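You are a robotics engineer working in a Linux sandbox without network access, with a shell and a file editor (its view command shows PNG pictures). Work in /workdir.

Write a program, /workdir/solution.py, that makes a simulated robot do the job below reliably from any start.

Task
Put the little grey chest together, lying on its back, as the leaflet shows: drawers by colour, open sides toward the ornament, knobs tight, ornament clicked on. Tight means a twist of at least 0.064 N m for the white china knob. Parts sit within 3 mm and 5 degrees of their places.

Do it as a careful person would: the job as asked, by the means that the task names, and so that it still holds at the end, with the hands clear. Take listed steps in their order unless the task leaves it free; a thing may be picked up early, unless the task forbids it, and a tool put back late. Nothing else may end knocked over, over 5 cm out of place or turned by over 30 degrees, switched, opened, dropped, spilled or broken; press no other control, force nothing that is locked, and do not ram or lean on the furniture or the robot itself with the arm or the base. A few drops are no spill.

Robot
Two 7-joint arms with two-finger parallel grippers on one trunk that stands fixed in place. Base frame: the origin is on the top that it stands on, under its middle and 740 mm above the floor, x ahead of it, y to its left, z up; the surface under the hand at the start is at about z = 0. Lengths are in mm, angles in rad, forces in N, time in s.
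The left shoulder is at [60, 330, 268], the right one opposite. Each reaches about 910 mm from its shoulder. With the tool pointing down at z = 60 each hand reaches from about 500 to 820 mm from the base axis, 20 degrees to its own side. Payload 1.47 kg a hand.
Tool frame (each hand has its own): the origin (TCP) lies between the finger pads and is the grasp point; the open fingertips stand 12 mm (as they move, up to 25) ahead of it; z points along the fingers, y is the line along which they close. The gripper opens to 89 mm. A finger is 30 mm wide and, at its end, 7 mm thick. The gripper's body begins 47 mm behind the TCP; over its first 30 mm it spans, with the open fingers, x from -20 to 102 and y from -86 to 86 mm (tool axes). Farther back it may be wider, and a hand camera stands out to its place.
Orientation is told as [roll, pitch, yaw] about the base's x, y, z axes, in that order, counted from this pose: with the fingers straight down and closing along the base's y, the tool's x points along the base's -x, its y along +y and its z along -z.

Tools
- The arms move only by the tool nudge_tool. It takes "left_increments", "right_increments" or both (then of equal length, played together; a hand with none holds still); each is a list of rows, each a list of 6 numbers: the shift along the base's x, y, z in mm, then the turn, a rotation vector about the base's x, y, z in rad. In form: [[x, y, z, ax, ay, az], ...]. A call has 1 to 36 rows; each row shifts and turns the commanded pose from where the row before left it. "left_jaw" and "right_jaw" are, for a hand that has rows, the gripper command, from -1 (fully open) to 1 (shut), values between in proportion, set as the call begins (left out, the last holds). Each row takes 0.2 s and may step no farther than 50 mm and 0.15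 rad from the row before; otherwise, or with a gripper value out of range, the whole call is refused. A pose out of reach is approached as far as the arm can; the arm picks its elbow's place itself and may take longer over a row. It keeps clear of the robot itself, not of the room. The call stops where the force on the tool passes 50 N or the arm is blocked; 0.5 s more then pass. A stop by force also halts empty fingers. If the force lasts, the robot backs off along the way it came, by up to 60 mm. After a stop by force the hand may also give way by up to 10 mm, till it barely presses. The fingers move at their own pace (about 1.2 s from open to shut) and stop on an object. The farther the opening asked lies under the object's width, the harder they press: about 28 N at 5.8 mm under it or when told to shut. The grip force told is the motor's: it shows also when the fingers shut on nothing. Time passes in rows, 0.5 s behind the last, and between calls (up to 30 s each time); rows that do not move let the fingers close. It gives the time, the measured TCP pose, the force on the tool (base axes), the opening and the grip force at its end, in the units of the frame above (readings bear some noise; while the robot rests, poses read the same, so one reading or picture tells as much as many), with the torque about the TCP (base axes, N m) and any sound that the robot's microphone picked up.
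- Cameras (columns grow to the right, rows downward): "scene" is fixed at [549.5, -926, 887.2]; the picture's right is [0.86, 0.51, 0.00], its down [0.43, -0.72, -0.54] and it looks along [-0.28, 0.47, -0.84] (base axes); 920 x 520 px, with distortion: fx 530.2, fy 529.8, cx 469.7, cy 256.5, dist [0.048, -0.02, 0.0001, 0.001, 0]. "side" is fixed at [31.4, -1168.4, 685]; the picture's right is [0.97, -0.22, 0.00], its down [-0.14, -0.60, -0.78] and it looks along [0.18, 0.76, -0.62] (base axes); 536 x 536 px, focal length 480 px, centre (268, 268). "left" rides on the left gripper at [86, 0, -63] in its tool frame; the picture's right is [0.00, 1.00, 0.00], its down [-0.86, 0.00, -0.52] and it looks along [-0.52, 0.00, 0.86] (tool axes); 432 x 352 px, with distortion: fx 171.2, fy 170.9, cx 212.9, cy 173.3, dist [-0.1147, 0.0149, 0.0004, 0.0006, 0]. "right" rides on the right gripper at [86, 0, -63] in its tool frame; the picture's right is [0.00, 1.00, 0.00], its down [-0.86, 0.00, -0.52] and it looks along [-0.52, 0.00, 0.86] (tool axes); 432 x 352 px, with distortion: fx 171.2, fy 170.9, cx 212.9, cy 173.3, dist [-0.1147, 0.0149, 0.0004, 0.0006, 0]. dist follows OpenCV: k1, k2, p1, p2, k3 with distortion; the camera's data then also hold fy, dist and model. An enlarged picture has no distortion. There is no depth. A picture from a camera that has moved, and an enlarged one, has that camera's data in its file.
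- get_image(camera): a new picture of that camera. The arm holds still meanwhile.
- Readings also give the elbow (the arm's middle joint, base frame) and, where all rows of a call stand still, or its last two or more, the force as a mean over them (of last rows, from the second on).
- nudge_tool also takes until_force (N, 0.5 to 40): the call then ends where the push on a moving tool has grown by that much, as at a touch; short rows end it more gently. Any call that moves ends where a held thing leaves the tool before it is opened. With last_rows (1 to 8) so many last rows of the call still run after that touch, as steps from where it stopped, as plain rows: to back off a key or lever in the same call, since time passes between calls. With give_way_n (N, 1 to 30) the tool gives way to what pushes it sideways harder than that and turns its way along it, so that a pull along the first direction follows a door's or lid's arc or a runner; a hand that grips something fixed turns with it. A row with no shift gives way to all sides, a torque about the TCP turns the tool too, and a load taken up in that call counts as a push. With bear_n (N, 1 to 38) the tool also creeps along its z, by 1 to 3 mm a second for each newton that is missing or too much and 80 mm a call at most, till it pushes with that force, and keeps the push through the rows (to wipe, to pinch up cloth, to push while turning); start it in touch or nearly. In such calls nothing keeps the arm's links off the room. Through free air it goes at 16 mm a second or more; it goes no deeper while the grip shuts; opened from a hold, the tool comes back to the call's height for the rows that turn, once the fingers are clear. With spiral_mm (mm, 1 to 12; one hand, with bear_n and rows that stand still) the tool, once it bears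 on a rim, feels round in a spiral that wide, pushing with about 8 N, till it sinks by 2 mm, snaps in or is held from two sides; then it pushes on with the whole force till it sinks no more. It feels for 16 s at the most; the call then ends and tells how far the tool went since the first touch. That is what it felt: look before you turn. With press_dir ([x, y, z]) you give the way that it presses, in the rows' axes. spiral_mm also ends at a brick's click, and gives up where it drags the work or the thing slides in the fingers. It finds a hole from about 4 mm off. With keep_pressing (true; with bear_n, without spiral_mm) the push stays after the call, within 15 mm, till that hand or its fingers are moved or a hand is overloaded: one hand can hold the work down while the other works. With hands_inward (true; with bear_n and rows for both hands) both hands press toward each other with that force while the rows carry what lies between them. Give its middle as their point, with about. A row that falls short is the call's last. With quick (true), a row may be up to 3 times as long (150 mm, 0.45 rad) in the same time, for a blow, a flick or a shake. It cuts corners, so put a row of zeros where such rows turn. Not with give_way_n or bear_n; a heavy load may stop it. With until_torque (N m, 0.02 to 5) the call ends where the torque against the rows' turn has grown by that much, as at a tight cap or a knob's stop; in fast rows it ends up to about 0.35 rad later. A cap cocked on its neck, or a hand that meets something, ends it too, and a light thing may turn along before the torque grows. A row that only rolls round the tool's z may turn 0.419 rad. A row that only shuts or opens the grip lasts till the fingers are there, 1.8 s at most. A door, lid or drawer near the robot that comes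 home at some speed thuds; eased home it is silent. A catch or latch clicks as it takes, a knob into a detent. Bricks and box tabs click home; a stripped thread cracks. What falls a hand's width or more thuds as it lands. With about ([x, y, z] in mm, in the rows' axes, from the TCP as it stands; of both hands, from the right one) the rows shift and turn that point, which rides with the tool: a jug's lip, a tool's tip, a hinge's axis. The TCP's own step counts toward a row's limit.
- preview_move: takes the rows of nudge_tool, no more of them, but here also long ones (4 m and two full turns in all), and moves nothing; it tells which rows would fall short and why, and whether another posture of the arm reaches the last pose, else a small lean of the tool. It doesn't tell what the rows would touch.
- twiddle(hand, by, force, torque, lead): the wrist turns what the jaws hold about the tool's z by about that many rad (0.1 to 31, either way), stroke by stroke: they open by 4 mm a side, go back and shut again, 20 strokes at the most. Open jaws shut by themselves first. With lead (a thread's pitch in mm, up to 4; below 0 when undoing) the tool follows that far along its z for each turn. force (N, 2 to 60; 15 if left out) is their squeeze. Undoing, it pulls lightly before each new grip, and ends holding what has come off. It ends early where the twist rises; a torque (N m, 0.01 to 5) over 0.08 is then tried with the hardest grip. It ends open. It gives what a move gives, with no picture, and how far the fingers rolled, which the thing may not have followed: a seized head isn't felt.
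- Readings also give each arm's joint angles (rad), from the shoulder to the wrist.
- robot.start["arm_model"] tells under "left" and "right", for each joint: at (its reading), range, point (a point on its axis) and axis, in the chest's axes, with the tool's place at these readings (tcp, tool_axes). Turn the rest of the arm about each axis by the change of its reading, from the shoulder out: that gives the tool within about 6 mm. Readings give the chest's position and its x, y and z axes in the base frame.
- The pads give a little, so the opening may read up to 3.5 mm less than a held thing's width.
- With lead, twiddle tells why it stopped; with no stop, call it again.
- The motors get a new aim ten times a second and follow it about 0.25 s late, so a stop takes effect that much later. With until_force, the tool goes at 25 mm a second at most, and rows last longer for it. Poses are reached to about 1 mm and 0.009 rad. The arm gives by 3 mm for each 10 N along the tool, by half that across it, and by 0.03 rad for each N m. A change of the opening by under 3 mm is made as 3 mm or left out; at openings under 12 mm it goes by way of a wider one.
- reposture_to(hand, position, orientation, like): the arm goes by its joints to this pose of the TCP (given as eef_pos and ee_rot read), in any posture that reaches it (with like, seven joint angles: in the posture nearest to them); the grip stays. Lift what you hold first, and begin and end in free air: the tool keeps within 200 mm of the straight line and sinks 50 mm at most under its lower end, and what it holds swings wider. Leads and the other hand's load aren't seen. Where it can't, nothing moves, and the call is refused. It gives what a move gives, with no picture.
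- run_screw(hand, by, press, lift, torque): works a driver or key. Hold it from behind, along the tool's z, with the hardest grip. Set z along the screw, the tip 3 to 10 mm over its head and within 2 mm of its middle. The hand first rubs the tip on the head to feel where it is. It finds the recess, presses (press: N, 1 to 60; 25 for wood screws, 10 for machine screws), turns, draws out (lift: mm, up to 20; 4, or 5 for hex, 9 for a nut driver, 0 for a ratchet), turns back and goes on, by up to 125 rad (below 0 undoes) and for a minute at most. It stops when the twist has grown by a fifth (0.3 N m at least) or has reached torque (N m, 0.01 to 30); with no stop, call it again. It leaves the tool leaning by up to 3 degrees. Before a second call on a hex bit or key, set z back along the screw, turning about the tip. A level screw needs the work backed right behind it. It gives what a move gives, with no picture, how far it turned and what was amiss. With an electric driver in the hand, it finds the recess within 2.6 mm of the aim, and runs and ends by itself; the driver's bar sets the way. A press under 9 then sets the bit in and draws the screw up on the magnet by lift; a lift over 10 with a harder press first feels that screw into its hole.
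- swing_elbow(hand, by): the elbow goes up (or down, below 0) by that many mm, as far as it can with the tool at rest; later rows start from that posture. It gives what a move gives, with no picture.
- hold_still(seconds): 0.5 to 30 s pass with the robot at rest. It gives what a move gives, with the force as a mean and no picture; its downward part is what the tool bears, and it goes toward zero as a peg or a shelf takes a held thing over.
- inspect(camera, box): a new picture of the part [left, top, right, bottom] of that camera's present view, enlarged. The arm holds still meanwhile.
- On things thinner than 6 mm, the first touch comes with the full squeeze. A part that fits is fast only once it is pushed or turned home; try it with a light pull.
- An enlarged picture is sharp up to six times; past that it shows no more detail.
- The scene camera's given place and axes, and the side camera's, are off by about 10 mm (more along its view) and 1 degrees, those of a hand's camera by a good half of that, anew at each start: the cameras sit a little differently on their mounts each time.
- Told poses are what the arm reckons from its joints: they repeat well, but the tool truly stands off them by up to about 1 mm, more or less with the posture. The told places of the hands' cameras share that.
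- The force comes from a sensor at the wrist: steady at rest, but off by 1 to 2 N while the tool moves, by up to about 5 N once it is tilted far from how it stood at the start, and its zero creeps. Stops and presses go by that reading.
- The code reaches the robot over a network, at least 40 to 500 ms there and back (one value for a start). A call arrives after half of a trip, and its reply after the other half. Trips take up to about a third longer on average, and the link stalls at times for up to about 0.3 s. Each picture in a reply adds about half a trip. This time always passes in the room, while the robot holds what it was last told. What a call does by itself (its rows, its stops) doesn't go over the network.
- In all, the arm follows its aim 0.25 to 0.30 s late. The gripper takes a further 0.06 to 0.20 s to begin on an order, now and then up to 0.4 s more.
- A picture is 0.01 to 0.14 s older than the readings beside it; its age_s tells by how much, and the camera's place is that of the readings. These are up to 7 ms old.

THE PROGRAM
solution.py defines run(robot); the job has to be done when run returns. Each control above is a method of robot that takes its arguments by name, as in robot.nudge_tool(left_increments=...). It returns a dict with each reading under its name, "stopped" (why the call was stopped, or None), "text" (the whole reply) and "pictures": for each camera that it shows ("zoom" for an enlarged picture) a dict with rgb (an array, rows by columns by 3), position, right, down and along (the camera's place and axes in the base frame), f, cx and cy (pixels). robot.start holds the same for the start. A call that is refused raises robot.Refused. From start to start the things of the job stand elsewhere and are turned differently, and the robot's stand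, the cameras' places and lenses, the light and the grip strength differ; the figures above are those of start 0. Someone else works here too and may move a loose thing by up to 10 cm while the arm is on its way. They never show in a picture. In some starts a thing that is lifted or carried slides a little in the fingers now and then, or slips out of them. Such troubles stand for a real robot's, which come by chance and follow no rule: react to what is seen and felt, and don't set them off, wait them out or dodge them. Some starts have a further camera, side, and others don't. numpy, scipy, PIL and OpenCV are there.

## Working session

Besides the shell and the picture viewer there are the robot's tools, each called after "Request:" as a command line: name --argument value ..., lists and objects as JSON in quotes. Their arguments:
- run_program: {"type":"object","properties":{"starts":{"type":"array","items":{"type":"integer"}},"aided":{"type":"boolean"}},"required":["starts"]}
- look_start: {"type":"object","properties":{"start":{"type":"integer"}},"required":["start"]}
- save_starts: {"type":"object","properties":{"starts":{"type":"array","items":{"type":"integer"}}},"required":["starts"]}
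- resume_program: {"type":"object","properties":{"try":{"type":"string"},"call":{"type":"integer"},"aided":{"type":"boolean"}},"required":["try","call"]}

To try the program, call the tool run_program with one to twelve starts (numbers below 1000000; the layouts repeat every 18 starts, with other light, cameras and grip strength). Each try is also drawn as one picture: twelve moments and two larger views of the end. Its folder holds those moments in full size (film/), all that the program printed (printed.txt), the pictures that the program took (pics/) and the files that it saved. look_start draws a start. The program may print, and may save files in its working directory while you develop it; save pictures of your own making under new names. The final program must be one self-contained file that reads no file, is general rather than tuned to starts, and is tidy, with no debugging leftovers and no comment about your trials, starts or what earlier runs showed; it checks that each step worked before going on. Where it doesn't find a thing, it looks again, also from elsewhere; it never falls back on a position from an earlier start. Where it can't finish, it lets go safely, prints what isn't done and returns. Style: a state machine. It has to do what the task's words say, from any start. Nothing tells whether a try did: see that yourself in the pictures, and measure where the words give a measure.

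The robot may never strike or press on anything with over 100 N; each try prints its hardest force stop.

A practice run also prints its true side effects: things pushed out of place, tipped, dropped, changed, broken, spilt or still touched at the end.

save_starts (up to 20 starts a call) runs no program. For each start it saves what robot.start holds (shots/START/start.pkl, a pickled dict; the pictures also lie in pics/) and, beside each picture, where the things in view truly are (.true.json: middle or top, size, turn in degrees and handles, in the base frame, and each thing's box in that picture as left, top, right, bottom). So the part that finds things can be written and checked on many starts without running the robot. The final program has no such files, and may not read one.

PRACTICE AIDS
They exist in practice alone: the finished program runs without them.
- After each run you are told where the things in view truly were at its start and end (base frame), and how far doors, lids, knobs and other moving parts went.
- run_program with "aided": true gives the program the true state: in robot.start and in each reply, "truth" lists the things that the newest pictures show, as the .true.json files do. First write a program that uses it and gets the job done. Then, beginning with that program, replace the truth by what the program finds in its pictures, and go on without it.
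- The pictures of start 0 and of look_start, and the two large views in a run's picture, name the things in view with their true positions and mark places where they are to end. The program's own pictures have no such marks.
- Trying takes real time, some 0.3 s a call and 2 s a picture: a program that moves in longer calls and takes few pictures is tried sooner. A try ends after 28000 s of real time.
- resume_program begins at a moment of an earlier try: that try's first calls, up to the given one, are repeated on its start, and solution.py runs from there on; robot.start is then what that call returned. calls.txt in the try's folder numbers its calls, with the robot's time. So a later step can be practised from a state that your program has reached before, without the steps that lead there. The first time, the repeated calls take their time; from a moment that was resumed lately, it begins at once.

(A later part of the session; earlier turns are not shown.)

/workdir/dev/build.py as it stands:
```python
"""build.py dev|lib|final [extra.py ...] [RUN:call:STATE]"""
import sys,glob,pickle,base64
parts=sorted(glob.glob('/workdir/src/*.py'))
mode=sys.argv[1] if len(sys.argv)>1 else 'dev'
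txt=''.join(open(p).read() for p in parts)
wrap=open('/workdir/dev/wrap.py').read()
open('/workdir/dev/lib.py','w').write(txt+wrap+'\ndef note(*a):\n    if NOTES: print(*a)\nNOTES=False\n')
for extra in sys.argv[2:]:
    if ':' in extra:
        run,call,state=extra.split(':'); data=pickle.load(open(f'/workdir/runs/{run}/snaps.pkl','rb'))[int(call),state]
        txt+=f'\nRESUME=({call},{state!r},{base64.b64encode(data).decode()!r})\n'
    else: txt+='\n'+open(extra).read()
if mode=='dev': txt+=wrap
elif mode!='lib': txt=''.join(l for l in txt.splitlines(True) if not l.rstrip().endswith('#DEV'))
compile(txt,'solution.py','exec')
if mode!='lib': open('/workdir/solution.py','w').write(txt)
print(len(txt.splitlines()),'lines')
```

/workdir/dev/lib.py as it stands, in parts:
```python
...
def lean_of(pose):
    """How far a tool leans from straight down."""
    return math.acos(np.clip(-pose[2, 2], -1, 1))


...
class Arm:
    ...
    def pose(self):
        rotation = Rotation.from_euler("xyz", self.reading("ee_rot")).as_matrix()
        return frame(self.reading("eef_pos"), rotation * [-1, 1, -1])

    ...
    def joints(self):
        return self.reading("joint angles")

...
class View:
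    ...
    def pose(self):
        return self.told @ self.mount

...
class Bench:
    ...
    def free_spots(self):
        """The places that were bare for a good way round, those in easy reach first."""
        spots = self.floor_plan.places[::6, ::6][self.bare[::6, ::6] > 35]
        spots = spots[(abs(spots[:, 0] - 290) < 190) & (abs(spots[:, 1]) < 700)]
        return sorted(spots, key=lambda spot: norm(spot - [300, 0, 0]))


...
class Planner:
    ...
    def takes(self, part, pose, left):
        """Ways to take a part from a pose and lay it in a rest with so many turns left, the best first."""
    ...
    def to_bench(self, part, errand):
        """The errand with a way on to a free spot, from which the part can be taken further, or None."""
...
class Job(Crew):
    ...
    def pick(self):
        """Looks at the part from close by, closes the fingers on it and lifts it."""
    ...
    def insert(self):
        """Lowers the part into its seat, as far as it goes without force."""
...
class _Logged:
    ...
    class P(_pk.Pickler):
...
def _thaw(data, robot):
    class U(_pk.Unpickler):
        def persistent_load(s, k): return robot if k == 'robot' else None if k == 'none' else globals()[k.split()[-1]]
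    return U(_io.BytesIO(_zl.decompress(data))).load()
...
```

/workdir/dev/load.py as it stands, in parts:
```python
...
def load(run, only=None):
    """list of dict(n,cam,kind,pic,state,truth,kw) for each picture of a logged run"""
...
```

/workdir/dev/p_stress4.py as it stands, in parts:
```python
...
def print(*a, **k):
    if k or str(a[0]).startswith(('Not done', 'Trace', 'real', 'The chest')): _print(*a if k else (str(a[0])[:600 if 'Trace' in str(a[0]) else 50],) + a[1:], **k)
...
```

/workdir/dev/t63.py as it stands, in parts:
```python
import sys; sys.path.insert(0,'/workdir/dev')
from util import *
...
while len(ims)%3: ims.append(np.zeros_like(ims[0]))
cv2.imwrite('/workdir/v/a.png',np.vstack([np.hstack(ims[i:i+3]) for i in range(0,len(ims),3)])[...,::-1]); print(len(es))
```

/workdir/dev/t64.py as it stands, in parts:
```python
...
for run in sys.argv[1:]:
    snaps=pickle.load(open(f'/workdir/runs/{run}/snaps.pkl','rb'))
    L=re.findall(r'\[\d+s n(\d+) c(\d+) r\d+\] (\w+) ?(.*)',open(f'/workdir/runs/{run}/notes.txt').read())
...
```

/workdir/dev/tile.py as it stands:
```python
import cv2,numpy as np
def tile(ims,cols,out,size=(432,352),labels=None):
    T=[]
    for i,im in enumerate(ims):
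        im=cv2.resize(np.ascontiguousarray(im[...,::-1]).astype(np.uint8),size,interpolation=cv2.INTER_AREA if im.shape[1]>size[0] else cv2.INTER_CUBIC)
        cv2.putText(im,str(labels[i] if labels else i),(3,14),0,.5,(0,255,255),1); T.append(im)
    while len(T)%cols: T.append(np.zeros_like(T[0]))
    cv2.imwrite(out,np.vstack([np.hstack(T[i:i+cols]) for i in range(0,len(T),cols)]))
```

```bash
cd /workdir; cat src/50_plan.py; sed -n 79,124p src/15_shapes.py; sed -n 174,200p src/15_shapes.py
```

```text
# ---------------------------------------------------------------- choosing an arm and a grip

LEANS = (0, 0.3, -0.3, 0.55, -0.55, 0.8, -0.8, -1.05)
STEEPEST = 1.15     # the tool's greatest lean from straight down at the bench
MEETINGS = [((x, 0, 330), pitch) for x in (300, 380, 220) for pitch in (0, 0.6, -0.6)]    # for passing a part on
DRAG = 40.0         # how far a part is drawn over the bench at a time


def grips(pose, holds, leans=(0,)):
    """The ways to take a part that lies in this pose, as (hold, the tool's pose in the part's frame)."""
    for hold, side, lean in itertools.product(holds, (1, -1), leans):
        across = side * pose[:3, :3] @ hold.across
        if abs(across[2]) < 0.8:
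            along = unit(across[2] * across - Z)
            pinch = frame(put(pose, hold.centre), np.c_[np.cross(across, along), across, along] @ turn(Y * -lean))
            yield hold, inverse(pose) @ pinch @ frame(Z * (6 - fingertips_ahead(hold.width)))


def short_of_bench(pose, hold):
    """By how much the tool has to stay above a pose for its shut fingers to be 1 mm clear of the bench."""
    return max(0.0, 1 - lowest(carried(pose, hand_balls(hold.width))))


def at_entry(part, seat, twin=0.0):
    """A part's pose as it first meets a seat."""
    return seat @ flat(0, 0, part.kind.entry - part.seat[2, 3], twin)


@dataclass
class Errand:
    """How a part is to be taken, and where it then goes: into its seat, aside on the bench or to the other hand."""
    hold: Hold
    grip: np.ndarray
    pick: Reach
    rest: np.ndarray            # how the part can be laid on the bench in this grip
    place: Reach = None
    twin: float = 0.0           # its turn in the seat
    aside: np.ndarray = None    # its pose on the bench
    onward: "Errand" = None     # what the other hand does with it

    @property
    def merit(self):
        """Room at both ends counts for it; turning the joints, above all rolling the forearm over, against."""
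        return self.pick.merit + self.place.merit - abs(self.pick.joints - self.place.joints) @ [1, 1, 1, 1, 8, 1, 1]


class Planner:
    """Finds errands that the arms have room for."""

    def __init__(self, arms, bench):
        self.arms, self.bench = arms, bench
        self.parked = {arm: arm.solve(pointing_down(arm.base + 500 * heading(2.3 * arm.side) + 330 * Z,
                                                    2.3 * arm.side), 0.0) for arm in arms}
        self.failed = []    # reaches that the arm could not follow
        self.dragged = []   # the poses from which parts have been dragged, each with the shift

    def other(self, arm):
        return self.arms[arm is self.arms[0]]

    def room(self, arm, things):
        return Room(arm, self.other(arm), self.parked[self.other(arm)], things, self.bench.chest)

    def reach(self, room, goal, opening, beyond=(), like=0.0, rolls=Arm.ROLLS):
        """Like Room.reach, but with the forearm's roll near `like`, and not in a way that has failed before."""
        nearby = [old for old in self.failed if old.arm is room.arm and apart(old.goal, goal, 0) < 25
                  and norm(old.goal[:3, 2] - goal[:3, 2]) < 0.2]
        rolls = [roll for roll in rolls[:5 if goal[2, 2] < -0.99 else None]
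                 if sum(1 + (apart(old.goal, goal, 100) < 40) for old in nearby if abs(old.joints[4] - roll) < 1) < 2]
        reach = room.reach(goal, opening, beyond, sorted(rolls, key=lambda roll: abs(roll - like) > 2))
        if reach:
            reach.merit -= 15 * len(nearby)
        return reach

    def to_seat(self, part, errand, known=None):
        """The errand with the best way on into the part's seat, or None; `known` stores the ways by their turn."""
        room, like = self.room(errand.pick.arm, self.bench.loose(part)), errand.pick.joints[4]
        errands, known = [], {} if known is None else known
        rolls = Arm.ROLLS[:3 if part.kind is KNOBS else None]       # rolled over, the wrist has no room to screw
        for twin in part.kind.twins:
            goal = at_entry(part, self.bench.chest @ part.seat, twin) @ errand.grip
            key = round(math.degrees(yaw_of(goal))) % 360, round(like)
            if key not in known:
                beyond = [shifted(goal, Z * max(part.seat[2, 3] - part.kind.entry, -55))]
                beyond += [beyond[0] @ flat(0, 0, 0, roll) for roll in (0.6, 1.2, 1.8, 2.5) if part.kind is KNOBS]
                known[key] = self.reach(room, goal, errand.hold.opening, beyond, like, rolls)
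            errands += [replace(errand, place=known[key], twin=twin, aside=None)] if known[key] else []
        return max(errands, default=None, key=lambda one: one.merit)

    def straight(self, part, pose):
        """The best errand that takes a part from this pose right into its seat, or None."""
        errands = []
        for arm in self.arms:
            room, known = self.room(arm, self.bench.things(part)), {}
            for hold, grip in grips(np.eye(4), part.kind.holds):
                pick = lean_of(pose @ grip) < STEEPEST and self.reach(room, pose @ grip, hold.opening)
                errands.append(pick and self.to_seat(part, Errand(hold, grip, pick, np.eye(4)), known))
        return max(filter(None, errands), default=None, key=lambda one: one.merit)

    def takes(self, part, pose, left):
        """Ways to take a part from a pose and lay it in a rest with so many turns left, the best first."""
        kind, found = part.kind, []
        rests = [kind.shape.lying(up) for up, turns in kind.rests if turns == left]
        for arm in self.arms:
            room, itself = self.room(arm, self.bench.things(part)), self.room(arm, [(kind.shape, pose)])
            for (hold, deepest), rest in itertools.product(grips(pose, kind.holds + kind.spare_holds, LEANS), rests):
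                leans = np.array([lean_of(pose @ deepest), lean_of(rest @ deepest)])
                if abs(rest[2, :3] @ hold.across) > 0.15 or leans.max() > STEEPEST:
                    continue
                for back in (0, 2, 3.5, 5.5):
                    grip = deepest @ frame(-Z * back)
                    hand, fall = carried(pose @ grip, hand_balls(hold.opening)), short_of_bench(rest @ grip, hold)
                    pick = (short_of_bench(pose @ grip, hold) < 1 and fall < 6 and itself.gap(hand) > 1
                            and self.reach(room, pose @ grip, hold.opening))
                    if pick:
                        clutter = np.mean(np.clip(hand[:, 3] - self.bench.openness(hand), 0, 40) * (hand[:, 2] < 120))
                        cost = 8 * leans @ leans + back + 2 * fall + 8 * (hold in kind.spare_holds) + clutter
                        found.append((cost - pick.merit, Errand(hold, grip, pick, rest)))
                        break
        return [errand for _, errand in sorted(found, key=lambda one: one[0])]

    def to_bench(self, part, errand):
        """The errand with a way on to a free spot, from which the part can be taken further, or None."""
        bench, room = self.bench, self.room(errand.pick.arm, self.bench.things(part))
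        spots = [spot for spot in bench.free_spots() if min(norm(spot - base) for base in room.bases) > 230
                 and room.gap(np.array([[*spot[:2], 30, 0]])) > 55
                 and all(norm((old.goal[:3, 3] - spot)[:2]) > 80 for old in self.failed)]
        for spot in spots[:6] + spots[6:60:5]:
            errands = []
            for pose in (flat(*spot, yaw) @ errand.rest for yaw in np.arange(8) * math.tau / 8):
                balls = carried(pose, part.kind.shape.balls())
                if room.gap(balls) > 17 and bench.openness(balls).min() > 5:
                    goal = shifted(pose @ errand.grip, Z * short_of_bench(pose @ errand.grip, errand.hold))
                    place = self.reach(room, goal, errand.hold.opening, like=errand.pick.joints[4])
                    if place and bench.bare_under(place.swept):
                        errands.append(replace(errand, place=place, aside=pose, onward=None))
            for best in sorted(errands, key=lambda one: -one.merit)[:3]:
                if self.leads_on(part, best.aside):
                    return best
        return None

    def leads_on(self, part, pose):
        """Whether a part that lies in this pose can be brought nearer to its seat."""
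        turns = part.kind.nearest_rest(pose)[1]
        if not turns:
            return bool(self.straight(part, pose))
        return (any(errand.pick.merit > 5 for errand in self.takes(part, pose, turns - 1))
                or bool(self.detour(part, pose, turns, self.to_other_hand)))

    def to_other_hand(self, part, errand):
        """The errand with a way on to where the other hand can take the part over the right way round, or None."""
        giver, things, errands = errand.pick.arm, self.bench.things(part), []
        giving = carried(errand.grip, hand_balls(errand.hold.opening))
        for hold, grip in grips(np.eye(4), part.kind.holds):
            if ball_gap(giving, carried(grip, hand_balls(hold.opening))) < 12:
                continue
            across = unit((errand.grip - grip)[:3, 2])
            down = unit((errand.grip + grip)[:3, 2] + 0.01 * grip[:3, 0])
            level = Rotation.align_vectors([-giver.side * Y, -Z], [across, down])[0].as_matrix()
            for spot, pitch in MEETINGS:
                pose = frame(spot, turn(Y * pitch) @ level) @ frame(-part.kind.shape.middle)
                place = self.reach(self.room(giver, things), pose @ errand.grip, errand.hold.opening,
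                                   like=errand.pick.joints[4])
                waiting = place and giver.solve(place.goal, place.joints[4], place.joints)
                if waiting is not None:
                    pick = self.reach(Room(self.other(giver), giver, waiting, things, self.bench.chest),
                                      pose @ grip, hold.opening)
                    if pick:
                        errands.append(replace(errand, place=place, onward=Errand(hold, grip, pick, np.eye(4))))
        for best in sorted(errands, key=lambda one: -one.merit - one.onward.pick.merit)[:2]:
            onward = self.to_seat(part, best.onward) or self.to_bench(part, best.onward)
            if onward:
                return replace(best, onward=onward)
        return None

    def detour(self, part, pose, left, way):
        """The best errand that takes a part from a pose and on by this way, with so many turns left, or None."""
        return next(filter(None, (way(part, errand) for errand in self.takes(part, pose, left)[:8])), None)

    def errand(self, part):
        """How to take a part to its seat or, failing that, as near to upright in the open as it can be brought."""
        errand, turns = self.straight(part, part.pose), max(part.kind.nearest_rest(part.pose)[1], 1)
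        ways = [(0, self.to_bench), (turns, self.to_other_hand), (1, self.to_bench), (2, self.to_bench)]
        for left, way in ways[:None if not errand else 1 if errand.pick.merit < 5 else 0]:
            detour = self.detour(part, part.pose, left, way)
            if detour and (not errand or detour.pick.merit > errand.pick.merit + 15):
                return detour
        if not errand:
            self.failed.clear()
            raise Cramped(f"no hand has room to take the {part.name}")
        return errand

    def drag(self, part):
        """The best untried way to draw a part clear of its neighbours: the reach to just over it, and the shift."""
        shape, pose, ways = part.kind.shape, part.pose, []
        axis = np.argmax(abs(pose[2, :3]) / shape.half)
        normal = pose[:3, axis] * np.sign(pose[2, axis])
        spot, balls = put(pose, shape.middle) + normal * shape.half[axis], carried(pose, shape.balls())
        level = bearing(np.cross(normal, Z) if normal[2] < 0.97 else pose[:3, axis - 1])
        rooms = [self.room(arm, self.bench.things(part)) for arm in self.arms]
        for room in rooms:
            room.trespass -= min(room.leaflet_gap(balls), 0)
        for shift in (DRAG * heading(level + k * math.tau / 8) for k in range(8)):
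            corners, moved = put(pose, shape.corners) + shift, balls + np.r_[shift, 0]
            gaps = [room.gap(np.r_[corner, 0][None]) for corner in corners]
            merit = (np.minimum(gaps, 40).mean() + np.clip(self.bench.openness(corners), -40, 40).mean() / 2
                     + 2 * min(room.gap((balls + moved) / 2), 0) + min(room.leaflet_gap(moved), 30) / 2
                     - 2 * abs(normal @ shift)
                     - 100 * sum(apart(old, pose, 0) < 15 and norm(by - shift) < 20 for old, by in self.dragged))
            ways.append((merit, shift))
        goals = [pointing_down(spot + 16 * Z, level + side, lean) @ frame(-Z * fingertips_ahead(0))
                 for side, lean in itertools.product(np.arange(4) * math.tau / 4, (0, 0.5, -0.5))]
        for _, shift in sorted(ways, key=lambda way: -way[0]):
            reaches = (self.reach(room, goal, 0, [shifted(goal, shift - 16 * Z)]) for goal in goals for room in rooms)
            best = max(filter(None, reaches), default=None, key=lambda reach: reach.merit - 20 * lean_of(reach.goal))
            if best:
                self.dragged.append((pose, shift))
                return best, shift
        raise Lost(f"no hand gets at the {part.name}")
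DRAWER = Shape(
    boxes=[((-28.25, -24.25, 62), (28.25, 24.25, 70)), ((-28.25, -24.25, 0), (28.25, 21.25, 62))],
    lines=mirrored(
        chain((0, -24.25, 70), (28.25, -24.25, 70), (28.25, 24.25, 70), (0, 24.25, 70))
        + chain((28.25, 24.25, 70), (28.25, 24.25, 62), (0, 24.25, 62))
        + chain((28.25, -24.25, 70), (28.25, -24.25, 0), (28.25, 21.25, 0), (0, 21.25, 0))
        + chain((28.25, 21.25, 0), (28.25, 21.25, 62)) + chain((0, -24.25, 0), (28.25, -24.25, 0))
        + chain((0, 21.25, 4), (24.25, 21.25, 4), (24.25, 21.25, 62))),
    rounds=[lathe([(70, 3), (78, 3), (79, 2)])])
KNOB = Shape(
    boxes=[((-12, -12, 0), (12, 12, 25))],
    rounds=[lathe([(13.5, 11.9), (21.9, 11.9), (23.7, 10.2), (25, 4)]), lathe([(22.2, 11.75)]),
            lathe([(0, 9.4), (4, 9.4)])])
RIDGES = [(-55, -44), (-36, -4), (4, 36), (44, 55)]     # of the rack in which the dividers are supplied
RACK = Shape(
    boxes=[((-50, -55, 0), (50, 55, 8))] + [((-50, a, 0), (50, b, 23.5)) for a, b in RIDGES],
    lines=mirrored([line for a, b, z in [(-55, 55, 0)] + [(*ridge, 23.5) for ridge in RIDGES]
                    for line in chain((0, a, z), (50, a, z), (50, b, z), (0, b, z))]))
ORNAMENT = Shape(
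    boxes=[((-50, -11, 0), (50, 11, 11.5))],
    lines=prism([(0, 0), (50, 0), (50, 11.5), (0, 11.5)], 11))

# A colour is its (red over green, blue over green) logarithm, taken against the table's.
COLOURS = {"pink": (0.47, 0.19), "purple": (0.37, 0.53), "blue": (-0.32, 0.53), "teal": (-0.82, 0.04),
           "green": (-0.43, -0.50), "yellow": (0.20, -0.83), "wood": (0.27, -0.40), "gold": (0.22, -0.58)}


def joined(pieces):
    """One shape made of (shape, pose) pieces that stand square to each other."""
    return Shape(boxes=[np.sort(put(pose, box), axis=0) for shape, pose in pieces for box in shape.boxes],
                 lines=[put(pose, line) for shape, pose in pieces for line in shape.lines])


@dataclass(eq=False)
class Hold:
    """Where the pads pinch a part, the line along which they close, and how far apart they then are."""
    centre: tuple
    across: np.ndarray
    width: float

    @property
    def opening(self):
        return self.width + 2 * CLEARANCE


@dataclass(eq=False)


@dataclass(eq=False)
class Part:
    name: str
    kind: Kind
    colour: str
    seat: np.ndarray            # its place in the chest's frame, whose y points to the ornament
    pose: np.ndarray = None     # where it was last seen
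    seated: bool = False
    done: bool = False


def leaflet():
    """The parts, in the order of the leaflet's steps."""
    cells = {"green": (64, 28), "yellow": (0, 28), "pink": (-64, 28),
             "purple": (64, -28), "blue": (0, -28), "teal": (-64, -28)}
    return ([Part("long divider", LONG_DIVIDERS, "wood", flat(0, 0, FLOOR, 0))]
            + [Part(f"{side} short divider", SHORT_DIVIDERS, "wood", flat(x, 0, FLOOR, math.pi / 2))
               for side, x in (("right", 32), ("left", -32))]
            + [Part(f"{colour} drawer", DRAWERS, colour, flat(*at, FLOOR, 0)) for colour, at in cells.items()]
            + [Part(f"{colour} drawer's knob", KNOBS, "white", flat(*at, FRONT, 0)) for colour, at in cells.items()]
            + [Part("ornament", ORNAMENTS, "gold", flat(0, PEGS[1], RIM, 0))])
```

```bash
cd /workdir; cat > dev/t65.py <<'E'
import sys; sys.path.insert(0,'/workdir/dev')
from util import *
ims=[]
for run,a,b in [('034_start1',513,535),('034_start2',664,686),('034_start10',405,427),('034_start16',865,883)]:
    es=[e for e in load('/workdir/runs/'+run,lambda e:a<e['n']<=b) if e['kind']=='zoom'][:4]
    for e in es:
        im=cv2.resize(np.asarray(e['pic']['rgb']).astype(np.uint8),(380,310)); cv2.putText(im,run[9:]+':'+str(e['n']),(4,20),0,.7,(255,255,0),2); ims.append(im)
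    while len(ims)%4: ims.append(np.zeros_like(ims[0]))
cv2.imwrite('/workdir/v/a.png',np.vstack([np.hstack(ims[i:i+4]) for i in range(0,len(ims),4)])[...,::-1])
E
python dev/t65.py; n=$(grep -n "161.  110" runs/034_start15/notes.txt | head -1 | cut -d: -f1); sed -n "$((n-3)),$((n+25))p" runs/034_start15/notes.txt | cut -c1-200
```

```text
   find blue drawer's knob [(0.79, 0.66, 50, [0.0, 0.0, -1.0]), (0.62, 0.48, 46, [0.0, 0.0, 1.0]), (0.5, 0.54, 51, [1.0, 0.0, 0.3]), (0.47, 0.7, 51, [1.0, 0.0, 0.0])]
   knob [(0.67, 124, [0.0, 0.0, -1.0]), (0.57, 68, [0.0, 0.0, 1.0]), (0.52, 36, [1.0, 0.0, 0.0]), (0.51, 29, [1.0, 0.0, 0.3])]
   knob [(0.66, 115, [0.0, 0.0, -1.0]), (0.59, 76, [0.0, 0.0, 1.0]), (0.53, 38, [1.0, 0.0, 0.0]), (0.52, 36, [1.0, 0.0, 0.0])]
   examined True 6 4 [155. 114.  12.] [161.  110.   12.5] [ 0.  0. -1.]
[2551s n939 c932 r2669] PICK blue drawer's knob
   errand right [ 1.35 -0.07 -0.    2.08  0.    1.13 -2.19] 28 28 True [161. 110.  25.]
   seen 0.66 30 [3.236 1.175 0.    0.    0.    0.017]
   close 0.77 167 [ 0.312  0.853  0.671 -0.     0.001 -0.014]
   grip 23.6 [0.09 0.04 0.07] [-0.4  0.4 -1. ]
[2604s n951 c944 r2754] SET_ASIDE blue drawer's knob
   aside [0.13 0.04 0.  ] [-0.5  0.   0. ] [160. 110.  25.]
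[2621s n958 c951 r2771] PICK blue drawer's knob
   errand left [ 1.26 -1.09 -0.94  2.7   0.    1.35 -1.64] 28 2 True [160. 110.  25.]
   seen 0.73 30 [0.365 0.251 0.    0.    0.    0.003]
   close 0.72 198 [ 0.823  1.418  1.49   0.002 -0.002 -0.   ]
   grip 23.2 [ 0.09 -0.41 -0.62] [1.2 1.  4.7]
[2680s n977 c970 r2837] SET_ASIDE blue drawer's knob
   aside [-0.99 -0.5  -0.33] [-0.4 -0.9 -0.1] [148. 110.  12.]
[2697s n984 c977 r2850] PICK blue drawer's knob
   errand right [ 1.34 -0.07 -0.    2.08  0.    1.13 -1.8 ] 28 28 True [148. 110.  12.]
   seen 0.94 28 [ 1.08  -4.48   0.    -0.    -0.    -0.008]
   close 0.89 174 [ 0.923  0.508 -0.587 -0.     0.     0.001]
   grip 23.6 [-1.1  -0.1  -0.23] [ 0.   0.7 -0.6]
[2747s n1003 c996 r2896] SET_ASIDE blue drawer's knob
   aside [ 0.06 -0.2  -0.1 ] [ 0.1  0.7 -0.5] [148. 110.  12.]
[2761s n1010 c1003 r2909] PICK blue drawer's knob
   errand right [ 1.34 -0.07 -0.    2.08  0.    1.13 -1.8 ] 28 28 True [148. 110.  12.]
   seen 0.95 28 [-0.996 -1.805  0.     0.    -0.    -0.008]
   close 0.87 173 [ 0.331  0.445  0.078  0.    -0.     0.002]
```

View /workdir/v/a.png

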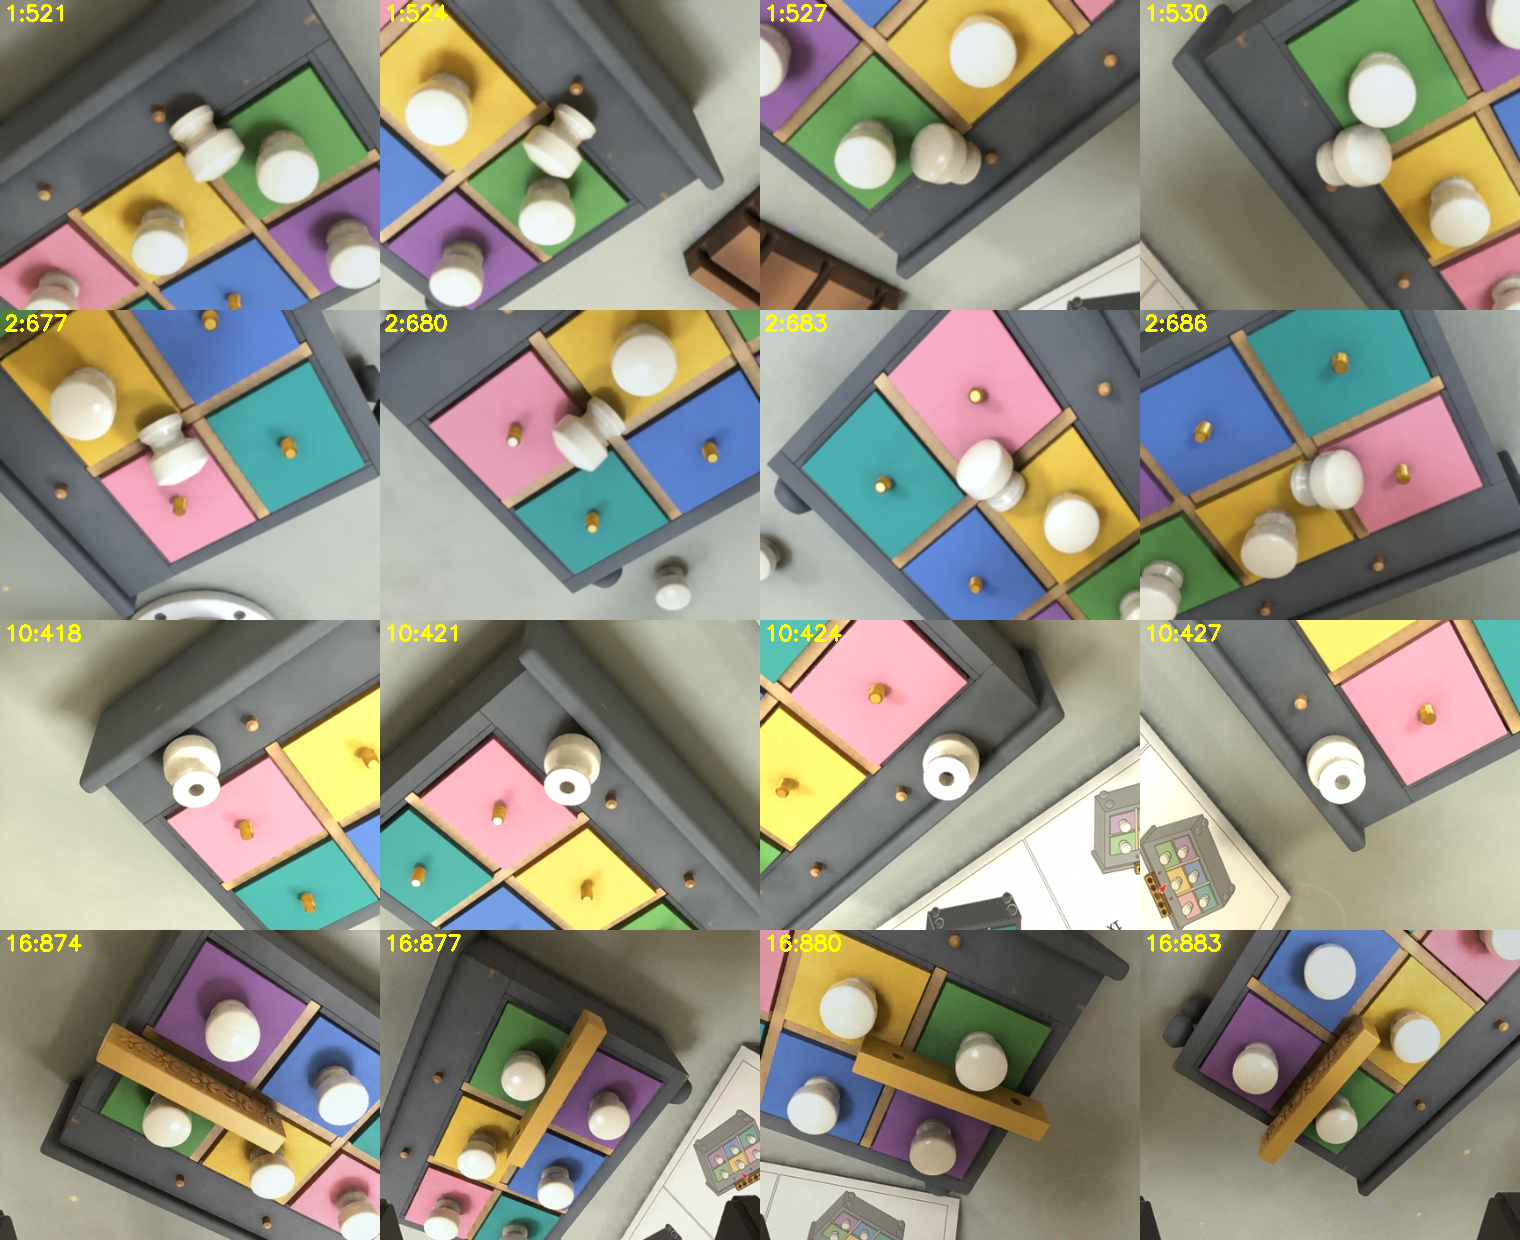

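```bash
cd /workdir
cat > dev/t66.py <<'E'
"""Why the knob in 034_start15 was laid on the same spot again and again."""
from util import *
import re,time
np.set_printoptions(suppress=True,linewidth=220,precision=2)
run='034_start15'
snaps=pickle.load(open(f'/workdir/runs/{run}/snaps.pkl','rb'))
J=lib._thaw(snaps[1003,'PICK'],None); P,part,B=J['planner'],J['part'],J['bench']
print(part.pose.round(2), len(P.failed), [(f.arm.name,f.goal[:3,3].round()) for f in P.failed], np.array(B.free_spots())[:,:2].round().tolist())
t=time.time(); T=P.takes(part,part.pose,0); print(len(T),time.time()-t)
for e in T[:14]:
    t=time.time(); r=P.to_bench(part,e); print(e.pick.arm.name,round(e.pick.merit),round(lean_of(e.pick.goal),2),round(lean_of(e.rest@e.grip),2),e.pick.joints.round(1),r and r.aside[:3,3].round(),round(time.time()-t,1))
E
cd dev; python build.py lib; python t66.py; cat ../src/25_room.py | sed -n 60,151p
```

```text
2257 lines
[[ -0.   -0.    1.  147.5]
 [  0.   -1.   -0.  110. ]
 [  1.    0.    0.   11.9]
 [  0.    0.    0.    1. ]] 1 [('left', array([ 13., 100.,  30.]))] [[430.0, 80.0], [160.0, -70.0], [460.0, 20.0], [460.0, 50.0], [160.0, -100.0], [160.0, 110.0], [460.0, 80.0], [130.0, -70.0], [310.0, -190.0], [280.0, -190.0], [340.0, -190.0], [460.0, 110.0], [250.0, -190.0], [130.0, -100.0], [160.0, 140.0], [370.0, -190.0], [130.0, 110.0], [190.0, 170.0], [340.0, 200.0], [220.0, -190.0], [460.0, -130.0], [460.0, 140.0], [400.0, -190.0], [190.0, -190.0], [310.0, -220.0], [160.0, 170.0], [280.0, -220.0], [340.0, -220.0], [250.0, -220.0], [460.0, -160.0], [190.0, 200.0], [430.0, -190.0], [370.0, -220.0], [460.0, 170.0], [220.0, -220.0], [160.0, -190.0], [430.0, 200.0], [370.0, 230.0], [400.0, -220.0], [190.0, -220.0], [310.0, -250.0], [400.0, 230.0], [340.0, -250.0], [130.0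, -190.0], [190.0, 230.0], [430.0, -220.0], [460.0, 200.0], [370.0, -250.0], [160.0, -220.0], [340.0, 260.0], [430.0, 230.0], [400.0, -250.0], [160.0, 230.0], [370.0, 260.0], [190.0, -250.0], [130.0, -220.0], [400.0, 260.0], [310.0, -280.0], [190.0, 260.0], [340.0, -280.0], [160.0, -250.0], [370.0, -280.0], [430.0, 260.0], [160.0, 260.0], [460.0, 260.0], [280.0, -310.0], [130.0, 260.0], [160.0, 290.0], [460.0, 290.0], [280.0, -340.0], [160.0, 320.0], [160.0, -340.0], [280.0, -370.0], [160.0, 350.0], [190.0, -370.0], [160.0, -370.0], [280.0, -400.0], [160.0, 380.0], [130.0, -370.0], [190.0, -400.0], [160.0, -400.0], [160.0, 410.0], [130.0, -400.0], [190.0, -430.0], [130.0, 410.0], [160.0, -430.0], [160.0, 440.0], [130.0, -430.0], [130.0, 440.0], [160.0, -460.0], [130.0, -460.0], [160.0, 470.0], [340.0, -490.0], [370.0, -490.0], [130.0, 470.0], [160.0, -490.0], [460.0, -490.0], [130.0, -490.0], [160.0, 500.0], [310.0, -520.0], [280.0, -520.0], [340.0, -520.0], [250.0, -520.0], [370.0, -520.0], [220.0, -520.0], [130.0, 500.0], [400.0, -520.0], [190.0, -520.0], [430.0, -520.0], [160.0, -520.0], [460.0, -520.0], [130.0, -520.0], [160.0, 530.0], [310.0, -550.0], [280.0, -550.0], [340.0, -550.0], [250.0, -550.0], [370.0, -550.0], [220.0, -550.0], [130.0, 530.0], [400.0, -550.0], [190.0, -550.0], [430.0, -550.0], [160.0, -550.0], [460.0, -550.0], [130.0, -550.0], [160.0, 560.0], [310.0, -580.0], [280.0, -580.0], [340.0, -580.0], [250.0, -580.0], [370.0, -580.0], [130.0, 560.0], [220.0, -580.0], [400.0, -580.0], [190.0, -580.0], [430.0, -580.0], [160.0, -580.0], [460.0, -580.0], [130.0, -580.0], [160.0, 590.0], [310.0, -610.0], [280.0, -610.0], [340.0, -610.0], [250.0, -610.0], [370.0, -610.0], [130.0, 590.0], [220.0, -610.0], [400.0, -610.0], [190.0, -610.0], [430.0, -610.0], [160.0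, -610.0], [460.0, -610.0], [130.0, -610.0], [160.0, 620.0], [310.0, -640.0], [280.0, -640.0], [340.0, -640.0], [250.0, -640.0], [130.0, 620.0], [370.0, -640.0], [220.0, -640.0], [400.0, -640.0], [190.0, -640.0], [430.0, -640.0], [160.0, -640.0], [460.0, -640.0], [130.0, -640.0], [160.0, 650.0], [310.0, -670.0], [280.0, -670.0], [340.0, -670.0], [250.0, -670.0], [130.0, 650.0], [370.0, -670.0], [220.0, -670.0], [400.0, -670.0], [190.0, -670.0], [430.0, -670.0], [160.0, -670.0], [460.0, -670.0], [130.0, -670.0], [160.0, 680.0], [130.0, 680.0]]
2 0.4793393611907959
left 22 0.55 1.02 [ 1.7 -0.6 -0.9  2.4  0.   1.5  1. ] None 1.6
left 23 0.55 1.02 [ 1.7 -0.6 -0.9  2.4  0.   1.5  1. ] None 1.6
        away = np.linalg.norm(np.maximum(out, 0), axis=2) + np.minimum(out.max(axis=2), 0)
        return (away - balls[:, 3]).min()

    def leaflet_gap(self, balls):
        """How far balls are from the strip along the wall where leaflets may lean; it is narrowest by the chest."""
        x, y, z, radius = balls.T
        foot = 380 if self.chest is None else np.interp(abs(y - self.chest[1, 3]), (280, 360), (470, 380))
        return (np.maximum((foot - x) * 0.87 + z * 0.5, z - 280) - radius).min()

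    def posture_gaps(self, joints, hand):
        """The gaps between the arm's links and things, the hand and its own arm, and the two arms."""
        links = self.arm.links(joints)
        return (min(self.gap(links), lowest(links)),
                min(ball_gap(hand, np.vstack([self.columns, links[:9]])), 250 * (3.1 - joints[3])),
                ball_gap(np.vstack([hand, links]), self.other))

    def overhead(self, pose):
        """The pose brought up to the height for crossing, and out from the arms' bases and the mast."""
        place = pose[:3, 3] * [1, 1, 0]
        for base, least in ((self.bases[0], 225), (self.bases[1], 240), (np.zeros(3), 130)):
            place = base + unit(place - base) * max(norm(place - base), least)
        return frame(place + Z * max(pose[2, 3], TRAVEL), pose[:3, :3])

    def reach(self, goal, opening, beyond, rolls):
        """The way down to a pose and on through the poses `beyond` it, or None if there is none."""
        high, leaning = self.overhead(goal @ frame(-Z * STAND_OFF)), lean_of(goal) > 0.25
        stages = [[shifted(goal, away * way_out) for away in (25, 55, STAND_OFF)]
                  for way_out in (-goal[:3, 2], Z)[:1 + leaning]]
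        stages = [poses + [frame((high + poses[-1])[:3, 3] / 2, goal[:3, :3])] for poses in stages]
        poses = [high, *stages[0][::-1], goal, *beyond, *sum(stages[1:], [])]
        if max(norm(pose[:3, 3] - 220 * pose[:3, 2] - self.arm.points[1]) for pose in poses) > 800:
            return None
        hands = [carried(pose, hand_balls(opening)) for pose in poses]
        swept = np.vstack(hands)
        gap, strip = self.gap(swept), self.leaflet_gap(swept)
        if (gap < 2 or self.gap(carried(goal, hand_balls(max(opening - 2 * CLEARANCE, 0)))) < 0 or lowest(swept) < 0.5
                or ball_gap(swept, self.columns) < 0):
            return None
        for roll in rolls:
            postures, bodies, berth = [], [], BERTH
            for pose, hand in zip(poses, hands):
                joints = self.arm.solve(pose, roll, postures[-1] if postures else None)
                if joints is None:
                    break
                postures.append(joints)
                bodies.append(np.vstack([hand[:5], self.arm.links(joints)]))
                gaps = self.posture_gaps(joints, hand)
                berth = min(berth, *gaps)
                if (berth < 0 or pose is high and gaps[1] < BERTH + 13
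                        or leaning and self.leaflet_gap(bodies[-1]) < -self.trespass):
                    break
            else:
                stretch = max(0.0, 1.1 - min(joints[3] for joints in postures)) + max(0.0, abs(postures[0][0]) - 2.4)
                merit = min(gap, 22) + 0.4 * min(strip, 15) + 1.5 * (berth - BERTH) - 5 * abs(roll) - 25 * stretch
                return Reach(self.arm, postures[0], high, goal, merit, np.vstack(bodies))
        return None

    def gaps(self, joints, balls):
        """In a posture for crossing: the gap to anything solid, and that to the leaflets' strip."""
        hand = carried(self.arm.forward(joints)[0], balls)
        links, own, other = self.posture_gaps(joints, hand)
        return np.array([min(self.gap(hand), links, own - BERTH, other - 2 * BERTH, lowest(hand) - 90),
                         self.leaflet_gap(np.vstack([hand, self.arm.links(joints)]))])

    def drawn_in(self, joints):
        """A posture like this one with the hand higher and at an easy distance from its base."""
        pose = self.arm.forward(joints)[0]
        out = (pose[:3, 3] - self.arm.base) * [1, 1, 0]
        place = self.arm.base + unit(out) * np.clip(norm(out), 250, 330) + Z * 340
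        return self.arm.solve(frame(place, pose[:3, :3]), joints[4], joints)

    def ways(self, end, balls):
        """Lists of postures that take the arm, with these balls round its hand, safely to a posture."""
        start, chance = self.arm.joints, np.random.default_rng()
        least = np.minimum(np.minimum(self.gaps(start, balls), self.gaps(end, balls)) - 8, 12)

        def free(*way):
            if any(joints is None or not self.arm.within_range(joints) for joints in way[1:]):
                return False
            postures = np.vstack([np.linspace(a, b, 2 + int(abs(b - a).max() / 0.12)) for a, b in chain(*way)])
            return all((self.gaps(joints, balls) > least).all() for joints in chance.permutation(postures))

        first, last = self.drawn_in(start), self.drawn_in(end)
        yield from (way + [end] for way in ([], [first], [last], [first, last]) if free(start, *way, end))
        branches = [[start]]
        for count in range(1200):
            branch = branches[chance.integers(len(branches))] if count > 150 else branches[0]
            via = branch[-1] + chance.uniform(0, 0.8) * (end - branch[-1]) + chance.normal(0, 0.35, 7)
            if free(branch[-1], via):
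                branches += [branch + [via]] if len(branch) < 3 else []
                if free(via, end):
                    yield branch[1:] + [via, end]
```

View /workdir/runs/034_start15/film.png

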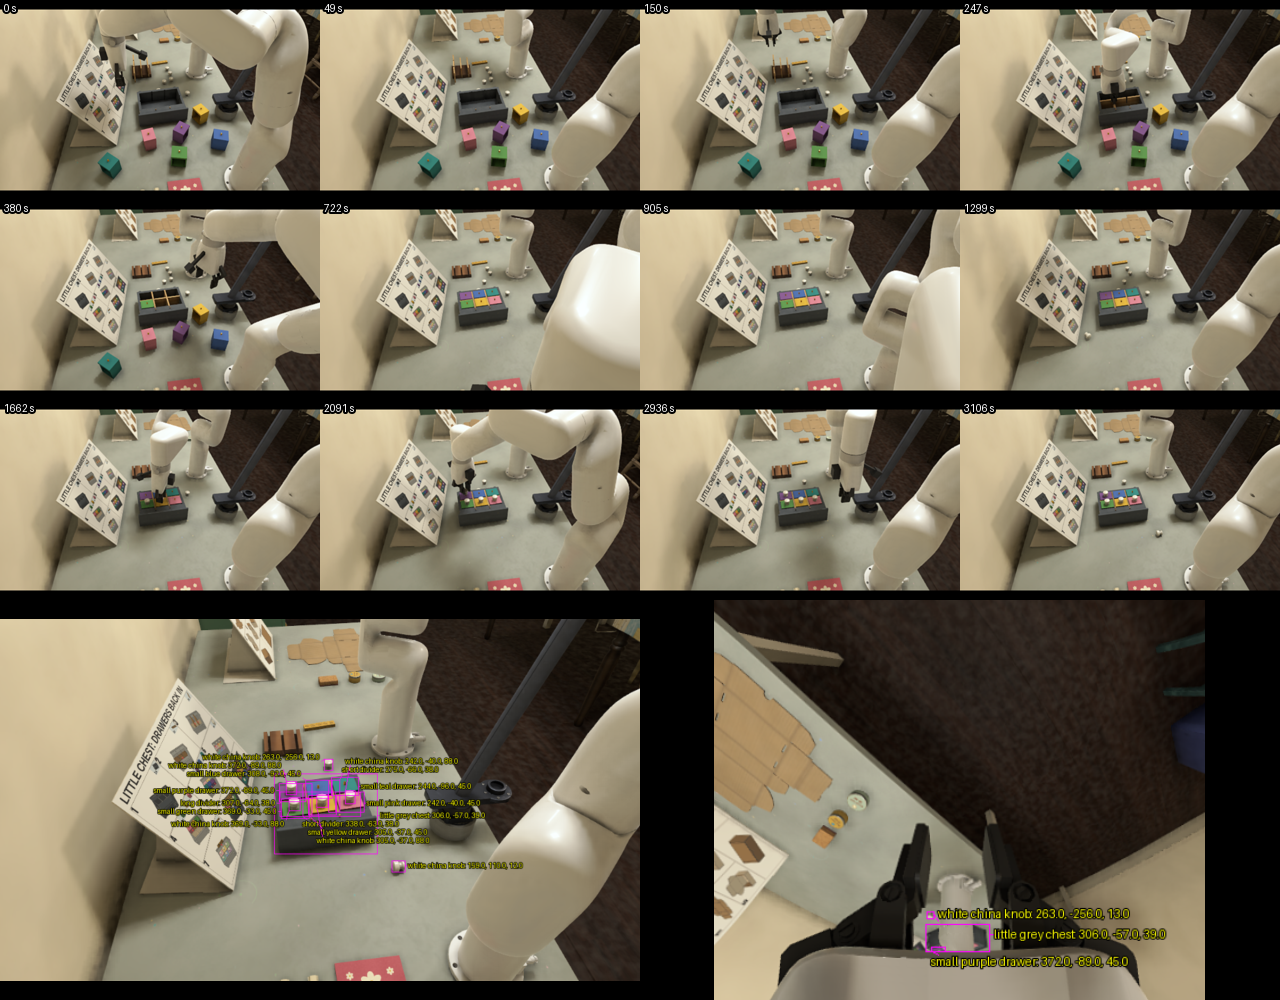

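```bash
cd /workdir; cat src/30_view.py; sed -n 1,60p src/15_shapes.py; grep -n "def slid" -A8 src/10_geom.py; grep -l "make_out" dev/t*.py; for f in $(grep -l "make_out" dev/t*.py | tail -2); do echo "## $f"; cat $f; done
```

```text
# ---------------------------------------------------------------- pictures

class View:
    """One picture of a hand camera; `mount` corrects the camera's told pose."""

    def __init__(self, picture, mount, robot_balls):
        axes = Rotation.from_matrix(np.array([picture["right"], picture["down"], picture["along"]]).T)
        self.told, self.mount = frame(picture["position"], axes.as_matrix()), mount
        self.focal = np.array([picture["f"], picture.get("fy", picture["f"])], float)
        self.centre = np.array([picture["cx"], picture["cy"]], float)
        self.lens = np.array(picture["dist"] if picture.get("dist") is not None else np.zeros(5), float)
        self.image = cv2.GaussianBlur(np.asarray(picture["rgb"], np.float32), (0, 0), 0.7)
        self.size = np.array(self.image.shape[1::-1])
        self.gradients = [cv2.Scharr(self.image, cv2.CV_32F, dx, 1 - dx, scale=1 / 32) for dx in (1, 0)]
        self.grain = max(1.0, 1.3 * float(np.median(np.linalg.norm(self.gradients[0], axis=2))))
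        self.range = self.range_to(robot_balls)

    @property
    def pose(self):
        return self.told @ self.mount

    def advanced(self, by):
        """The same picture, taken to come from a camera that sits so many mm farther along its view."""
        view = copy.copy(self)
        view.mount = self.mount @ frame(by * Z)
        return view

    def pixels(self, points, pose=None):
        """Where points fall in the picture; those behind the camera fall far outside."""
        local = put(inverse(self.pose if pose is None else pose), points)
        ideal = local[..., :2] / np.maximum(local[..., 2:], 1e-3)
        squared = np.minimum((ideal ** 2).sum(axis=-1, keepdims=True), 5)
        k1, k2, p1, p2, _ = self.lens
        a, b = np.clip(ideal[..., :1], -3, 3), np.clip(ideal[..., 1:], -3, 3)
        skew = np.concatenate([2 * p1 * a * b + p2 * (squared + 2 * a * a),
                               p1 * (squared + 2 * b * b) + 2 * p2 * a * b], axis=-1)
        bent = ideal * (1 + k1 * squared + k2 * squared ** 2) + skew
        return np.clip(bent * self.focal + self.centre, -9e3, 9e3)

    def rays(self, pixels):
        matrix = np.array([[self.focal[0], 0, self.centre[0]], [0, self.focal[1], self.centre[1]], [0, 0, 1]])
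        ideal = cv2.undistortPoints(np.asarray(pixels, float).reshape(-1, 1, 2), matrix, self.lens)[:, 0]
        return unit(np.c_[ideal, np.ones(len(ideal))]) @ self.pose[:3, :3].T

    def range_to(self, balls):
        """For every fourth pixel, how far the view is free of the robot."""
        grid = np.stack(np.meshgrid(np.arange(0, self.size[0], 4), np.arange(0, self.size[1], 4)), axis=-1)
        rays, to_balls = self.rays(grid + 1.5), balls[:, :3] - self.pose[:3, 3]
        ahead = rays @ to_balls.T
        hit = (ahead > balls[:, 3]) & ((to_balls ** 2).sum(axis=1) - ahead ** 2 < (balls[:, 3] + 1) ** 2)
        return np.where(hit, ahead - balls[:, 3] / 2, 1e4).min(axis=1).reshape(grid.shape[:2])

    def sees(self, points, border=2):
        pixels = self.pixels(points)
        inside = ((pixels >= border) & (pixels <= self.size - 1 - border)).all(axis=-1)
        column, row = np.moveaxis(np.clip(pixels, 0, self.size - 1).astype(int) // 4, -1, 0)
        return inside & (np.linalg.norm(points - self.pose[:3, 3], axis=-1) < self.range[row, column])

    def sample(self, pixels, image=None, method=cv2.INTER_LINEAR):
        return cv2.remap(self.image if image is None else image, np.asarray(pixels, np.float32), None, method,
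                         borderMode=cv2.BORDER_REPLICATE)


# ---------------------------------------------------------------- the parts and the leaflet's plan

@dataclass(eq=False)
class Shape:
    """A part's form, with its origin under its middle as it stands in the finished chest."""
    boxes: list                                   # (low, high) corners of its solid pieces
    lines: list = field(default_factory=list)     # the ends of its straight edges
    rounds: list = field(default_factory=list)    # points on its convex, round pieces

    def __post_init__(self):
        self.boxes = np.array(self.boxes, float)
        self.lines = np.array(self.lines, float).reshape(-1, 2, 3)
        self.low, self.high = self.boxes[:, 0].min(axis=0), self.boxes[:, 1].max(axis=0)
        self.middle, self.half = (self.low + self.high) / 2, (self.high - self.low) / 2
        self.levers = np.hypot(np.roll(self.half, 1), np.roll(self.half, 2))    # its reach round each of its axes
        self.corners = self.surround(0)

    def surround(self, margin):
        """The corners of a box that stands off it by a margin."""
        return np.array(list(itertools.product(*zip(self.low - margin, self.high + margin))))

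    def pieces(self):
        """The points that span each of its convex pieces."""
        return self.rounds + [np.array(list(itertools.product(*box.T))) for box in self.boxes if len(self.lines)]

    def balls(self):
        """Balls (x, y, z, radius) that fill the box round it."""
        grid = [np.linspace(low, high, 2 + int((high - low) / 18)) for low, high in zip(self.low, self.high)]
        return np.array([(*point, 8) for point in itertools.product(*grid)])

    def lying(self, up):
        """Its pose on the bench, its middle over the origin, with this direction of its own pointing up."""
        axis = np.cross(up, Z)
        rotation = turn(unit(axis if norm(axis) else X) * math.atan2(norm(axis), up[2]))
        foot = (np.vstack(self.pieces()) @ rotation[2]).min()
        return frame(np.r_[-(rotation @ self.middle)[:2], -foot], rotation)


def chain(*points):
    return list(zip(points, points[1:]))


def mirrored(lines, axis=0):
    return lines + [np.array(line, float) * (1 - 2 * np.eye(3)[axis]) for line in lines]


def prism(outline, half):
    """The edges of a board with this (x, z) outline, which is mirrored in x."""
    face = chain(*[(x, half, z) for x, z in outline])
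    return mirrored(mirrored(face, 1) + [((x, -half, z), (x, half, z)) for x, z in outline if x])


def lathe(profile, x=0.0, y=0.0):
    angles = np.arange(72) * math.tau / 72
    return np.array([(x + radius * math.cos(a), y + radius * math.sin(a), z) for z, radius in profile for a in angles])


RIM, FLOOR, FRONT = 71.0, 5.0, 75.0
83:def slid(pose, fitted):
84-    """A pose that lies as it did, but at the place and heading of a fitted one."""
85-    return changed(pose, difference(fitted, pose) * [1, 1, 0, 0, 0, 1])
86-
87-
88-def apart(goal, pose, lever):
89-    """How far two poses differ, as seen from points `lever` mm round them."""
90-    return norm(difference(goal, pose) * [1, 1, 1, lever, lever, lever])
91-
dev/t41.py
dev/t49.py
## dev/t41.py
from t38 import *
from t39f import survey_rack
lib.NOTES=len(sys.argv)>2
RUNS=[f"025_start{k}" for k in (1,2,4,8,10,11,14,15)]
for r,n,h,t,d,J,es in drops(RUNS,sys.argv[1]):
    J=J(); es=es(); part=J['part']; bench=J['bench']; shape=part.kind.shape
    if not t: continue
    at=np.array(t['centre']); last=frame(at-np.array(d.strip('[]').split(),float))
    W=vs(J,[e for e in es if e['kind']!='zoom']); zoom=vs(J,[e for e in es if e['kind']=='zoom']); t0=time.time()
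    C=list(itertools.islice(bench.candidates(part,W[:2],region_round(last,260),part.kind.all_rests(),{},.6),6))
    k=[i for i,(s,f) in enumerate(C) if norm((put(f.pose,shape.middle)-at)[:2])<25]
    if not k or not zoom: print(r[9:],n[:8],'not a candidate',at,t.get('tilt'),len(zoom),[round(s,2) for s,f in C]); continue
    s,f=C[k[0]]; wide=[v for v in W if v.sees(at[None])[0]]
    ok=bench.make_out(part,wide,zoom,f.pose)
    print(r[9:],n[:8],'rank',k[0],round(s,2),round(f.support,2),'true',t.get('tilt',0),t['yaw'],'fit',ok and (round(np.degrees(np.arccos(np.clip(part.pose[2,2],-1,1)))),(put(part.pose,shape.middle)-at).round(1).tolist()),len(wide),round(time.time()-t0),'s',flush=True)
## dev/t49.py
from drops import *
import sys
lib.NOTES=False
runs=[f'025_start{k}' for k in ((1,14,2,4),(10,8,11,15))[int(sys.argv[1])]]
for run in runs:
    txt=open(f'/workdir/runs/{run}/notes.txt').read()
    blocks=re.split(r'\n(?=\[\d+s n)',txt); k=0
    for (st,name,p1,p2,J,es),b in zip(states(run),blocks):
        if st=='FIND_PART' and 'divider' in name:
            m=re.search(r'examined (\w+) (\d+) (\d+) \[([^\]]*)\] (.*)',b)
            if not m: continue
            k+=1
            if k>5: break
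            J=J(); es=es(); part=J['part']; B=J['bench']; part.pose=None
            g=np.array(m[4].split(),float); nz=int(m[3]); zs=[i for i,e in enumerate(es) if e['kind']=='zoom'][:nz]
            if not zs: continue
            es=es[:zs[-1]+1]
            W=[v for v in vs(J,[e for e in es if e['kind']!='zoom']) if v.sees(g[None])[0]]; Zm=vs(J,[e for e in es if e['kind']=='zoom'])
            t0=time.time(); ok=B.make_out(part,W,Zm,frame(g)@frame(-part.kind.shape.middle))
            print(run,name,'was',m[1],m[5],'now',ok,ok and (put(part.pose,part.kind.shape.middle).round(1),part.pose[2,:3].round(2)),round(time.time()-t0),flush=True)
```

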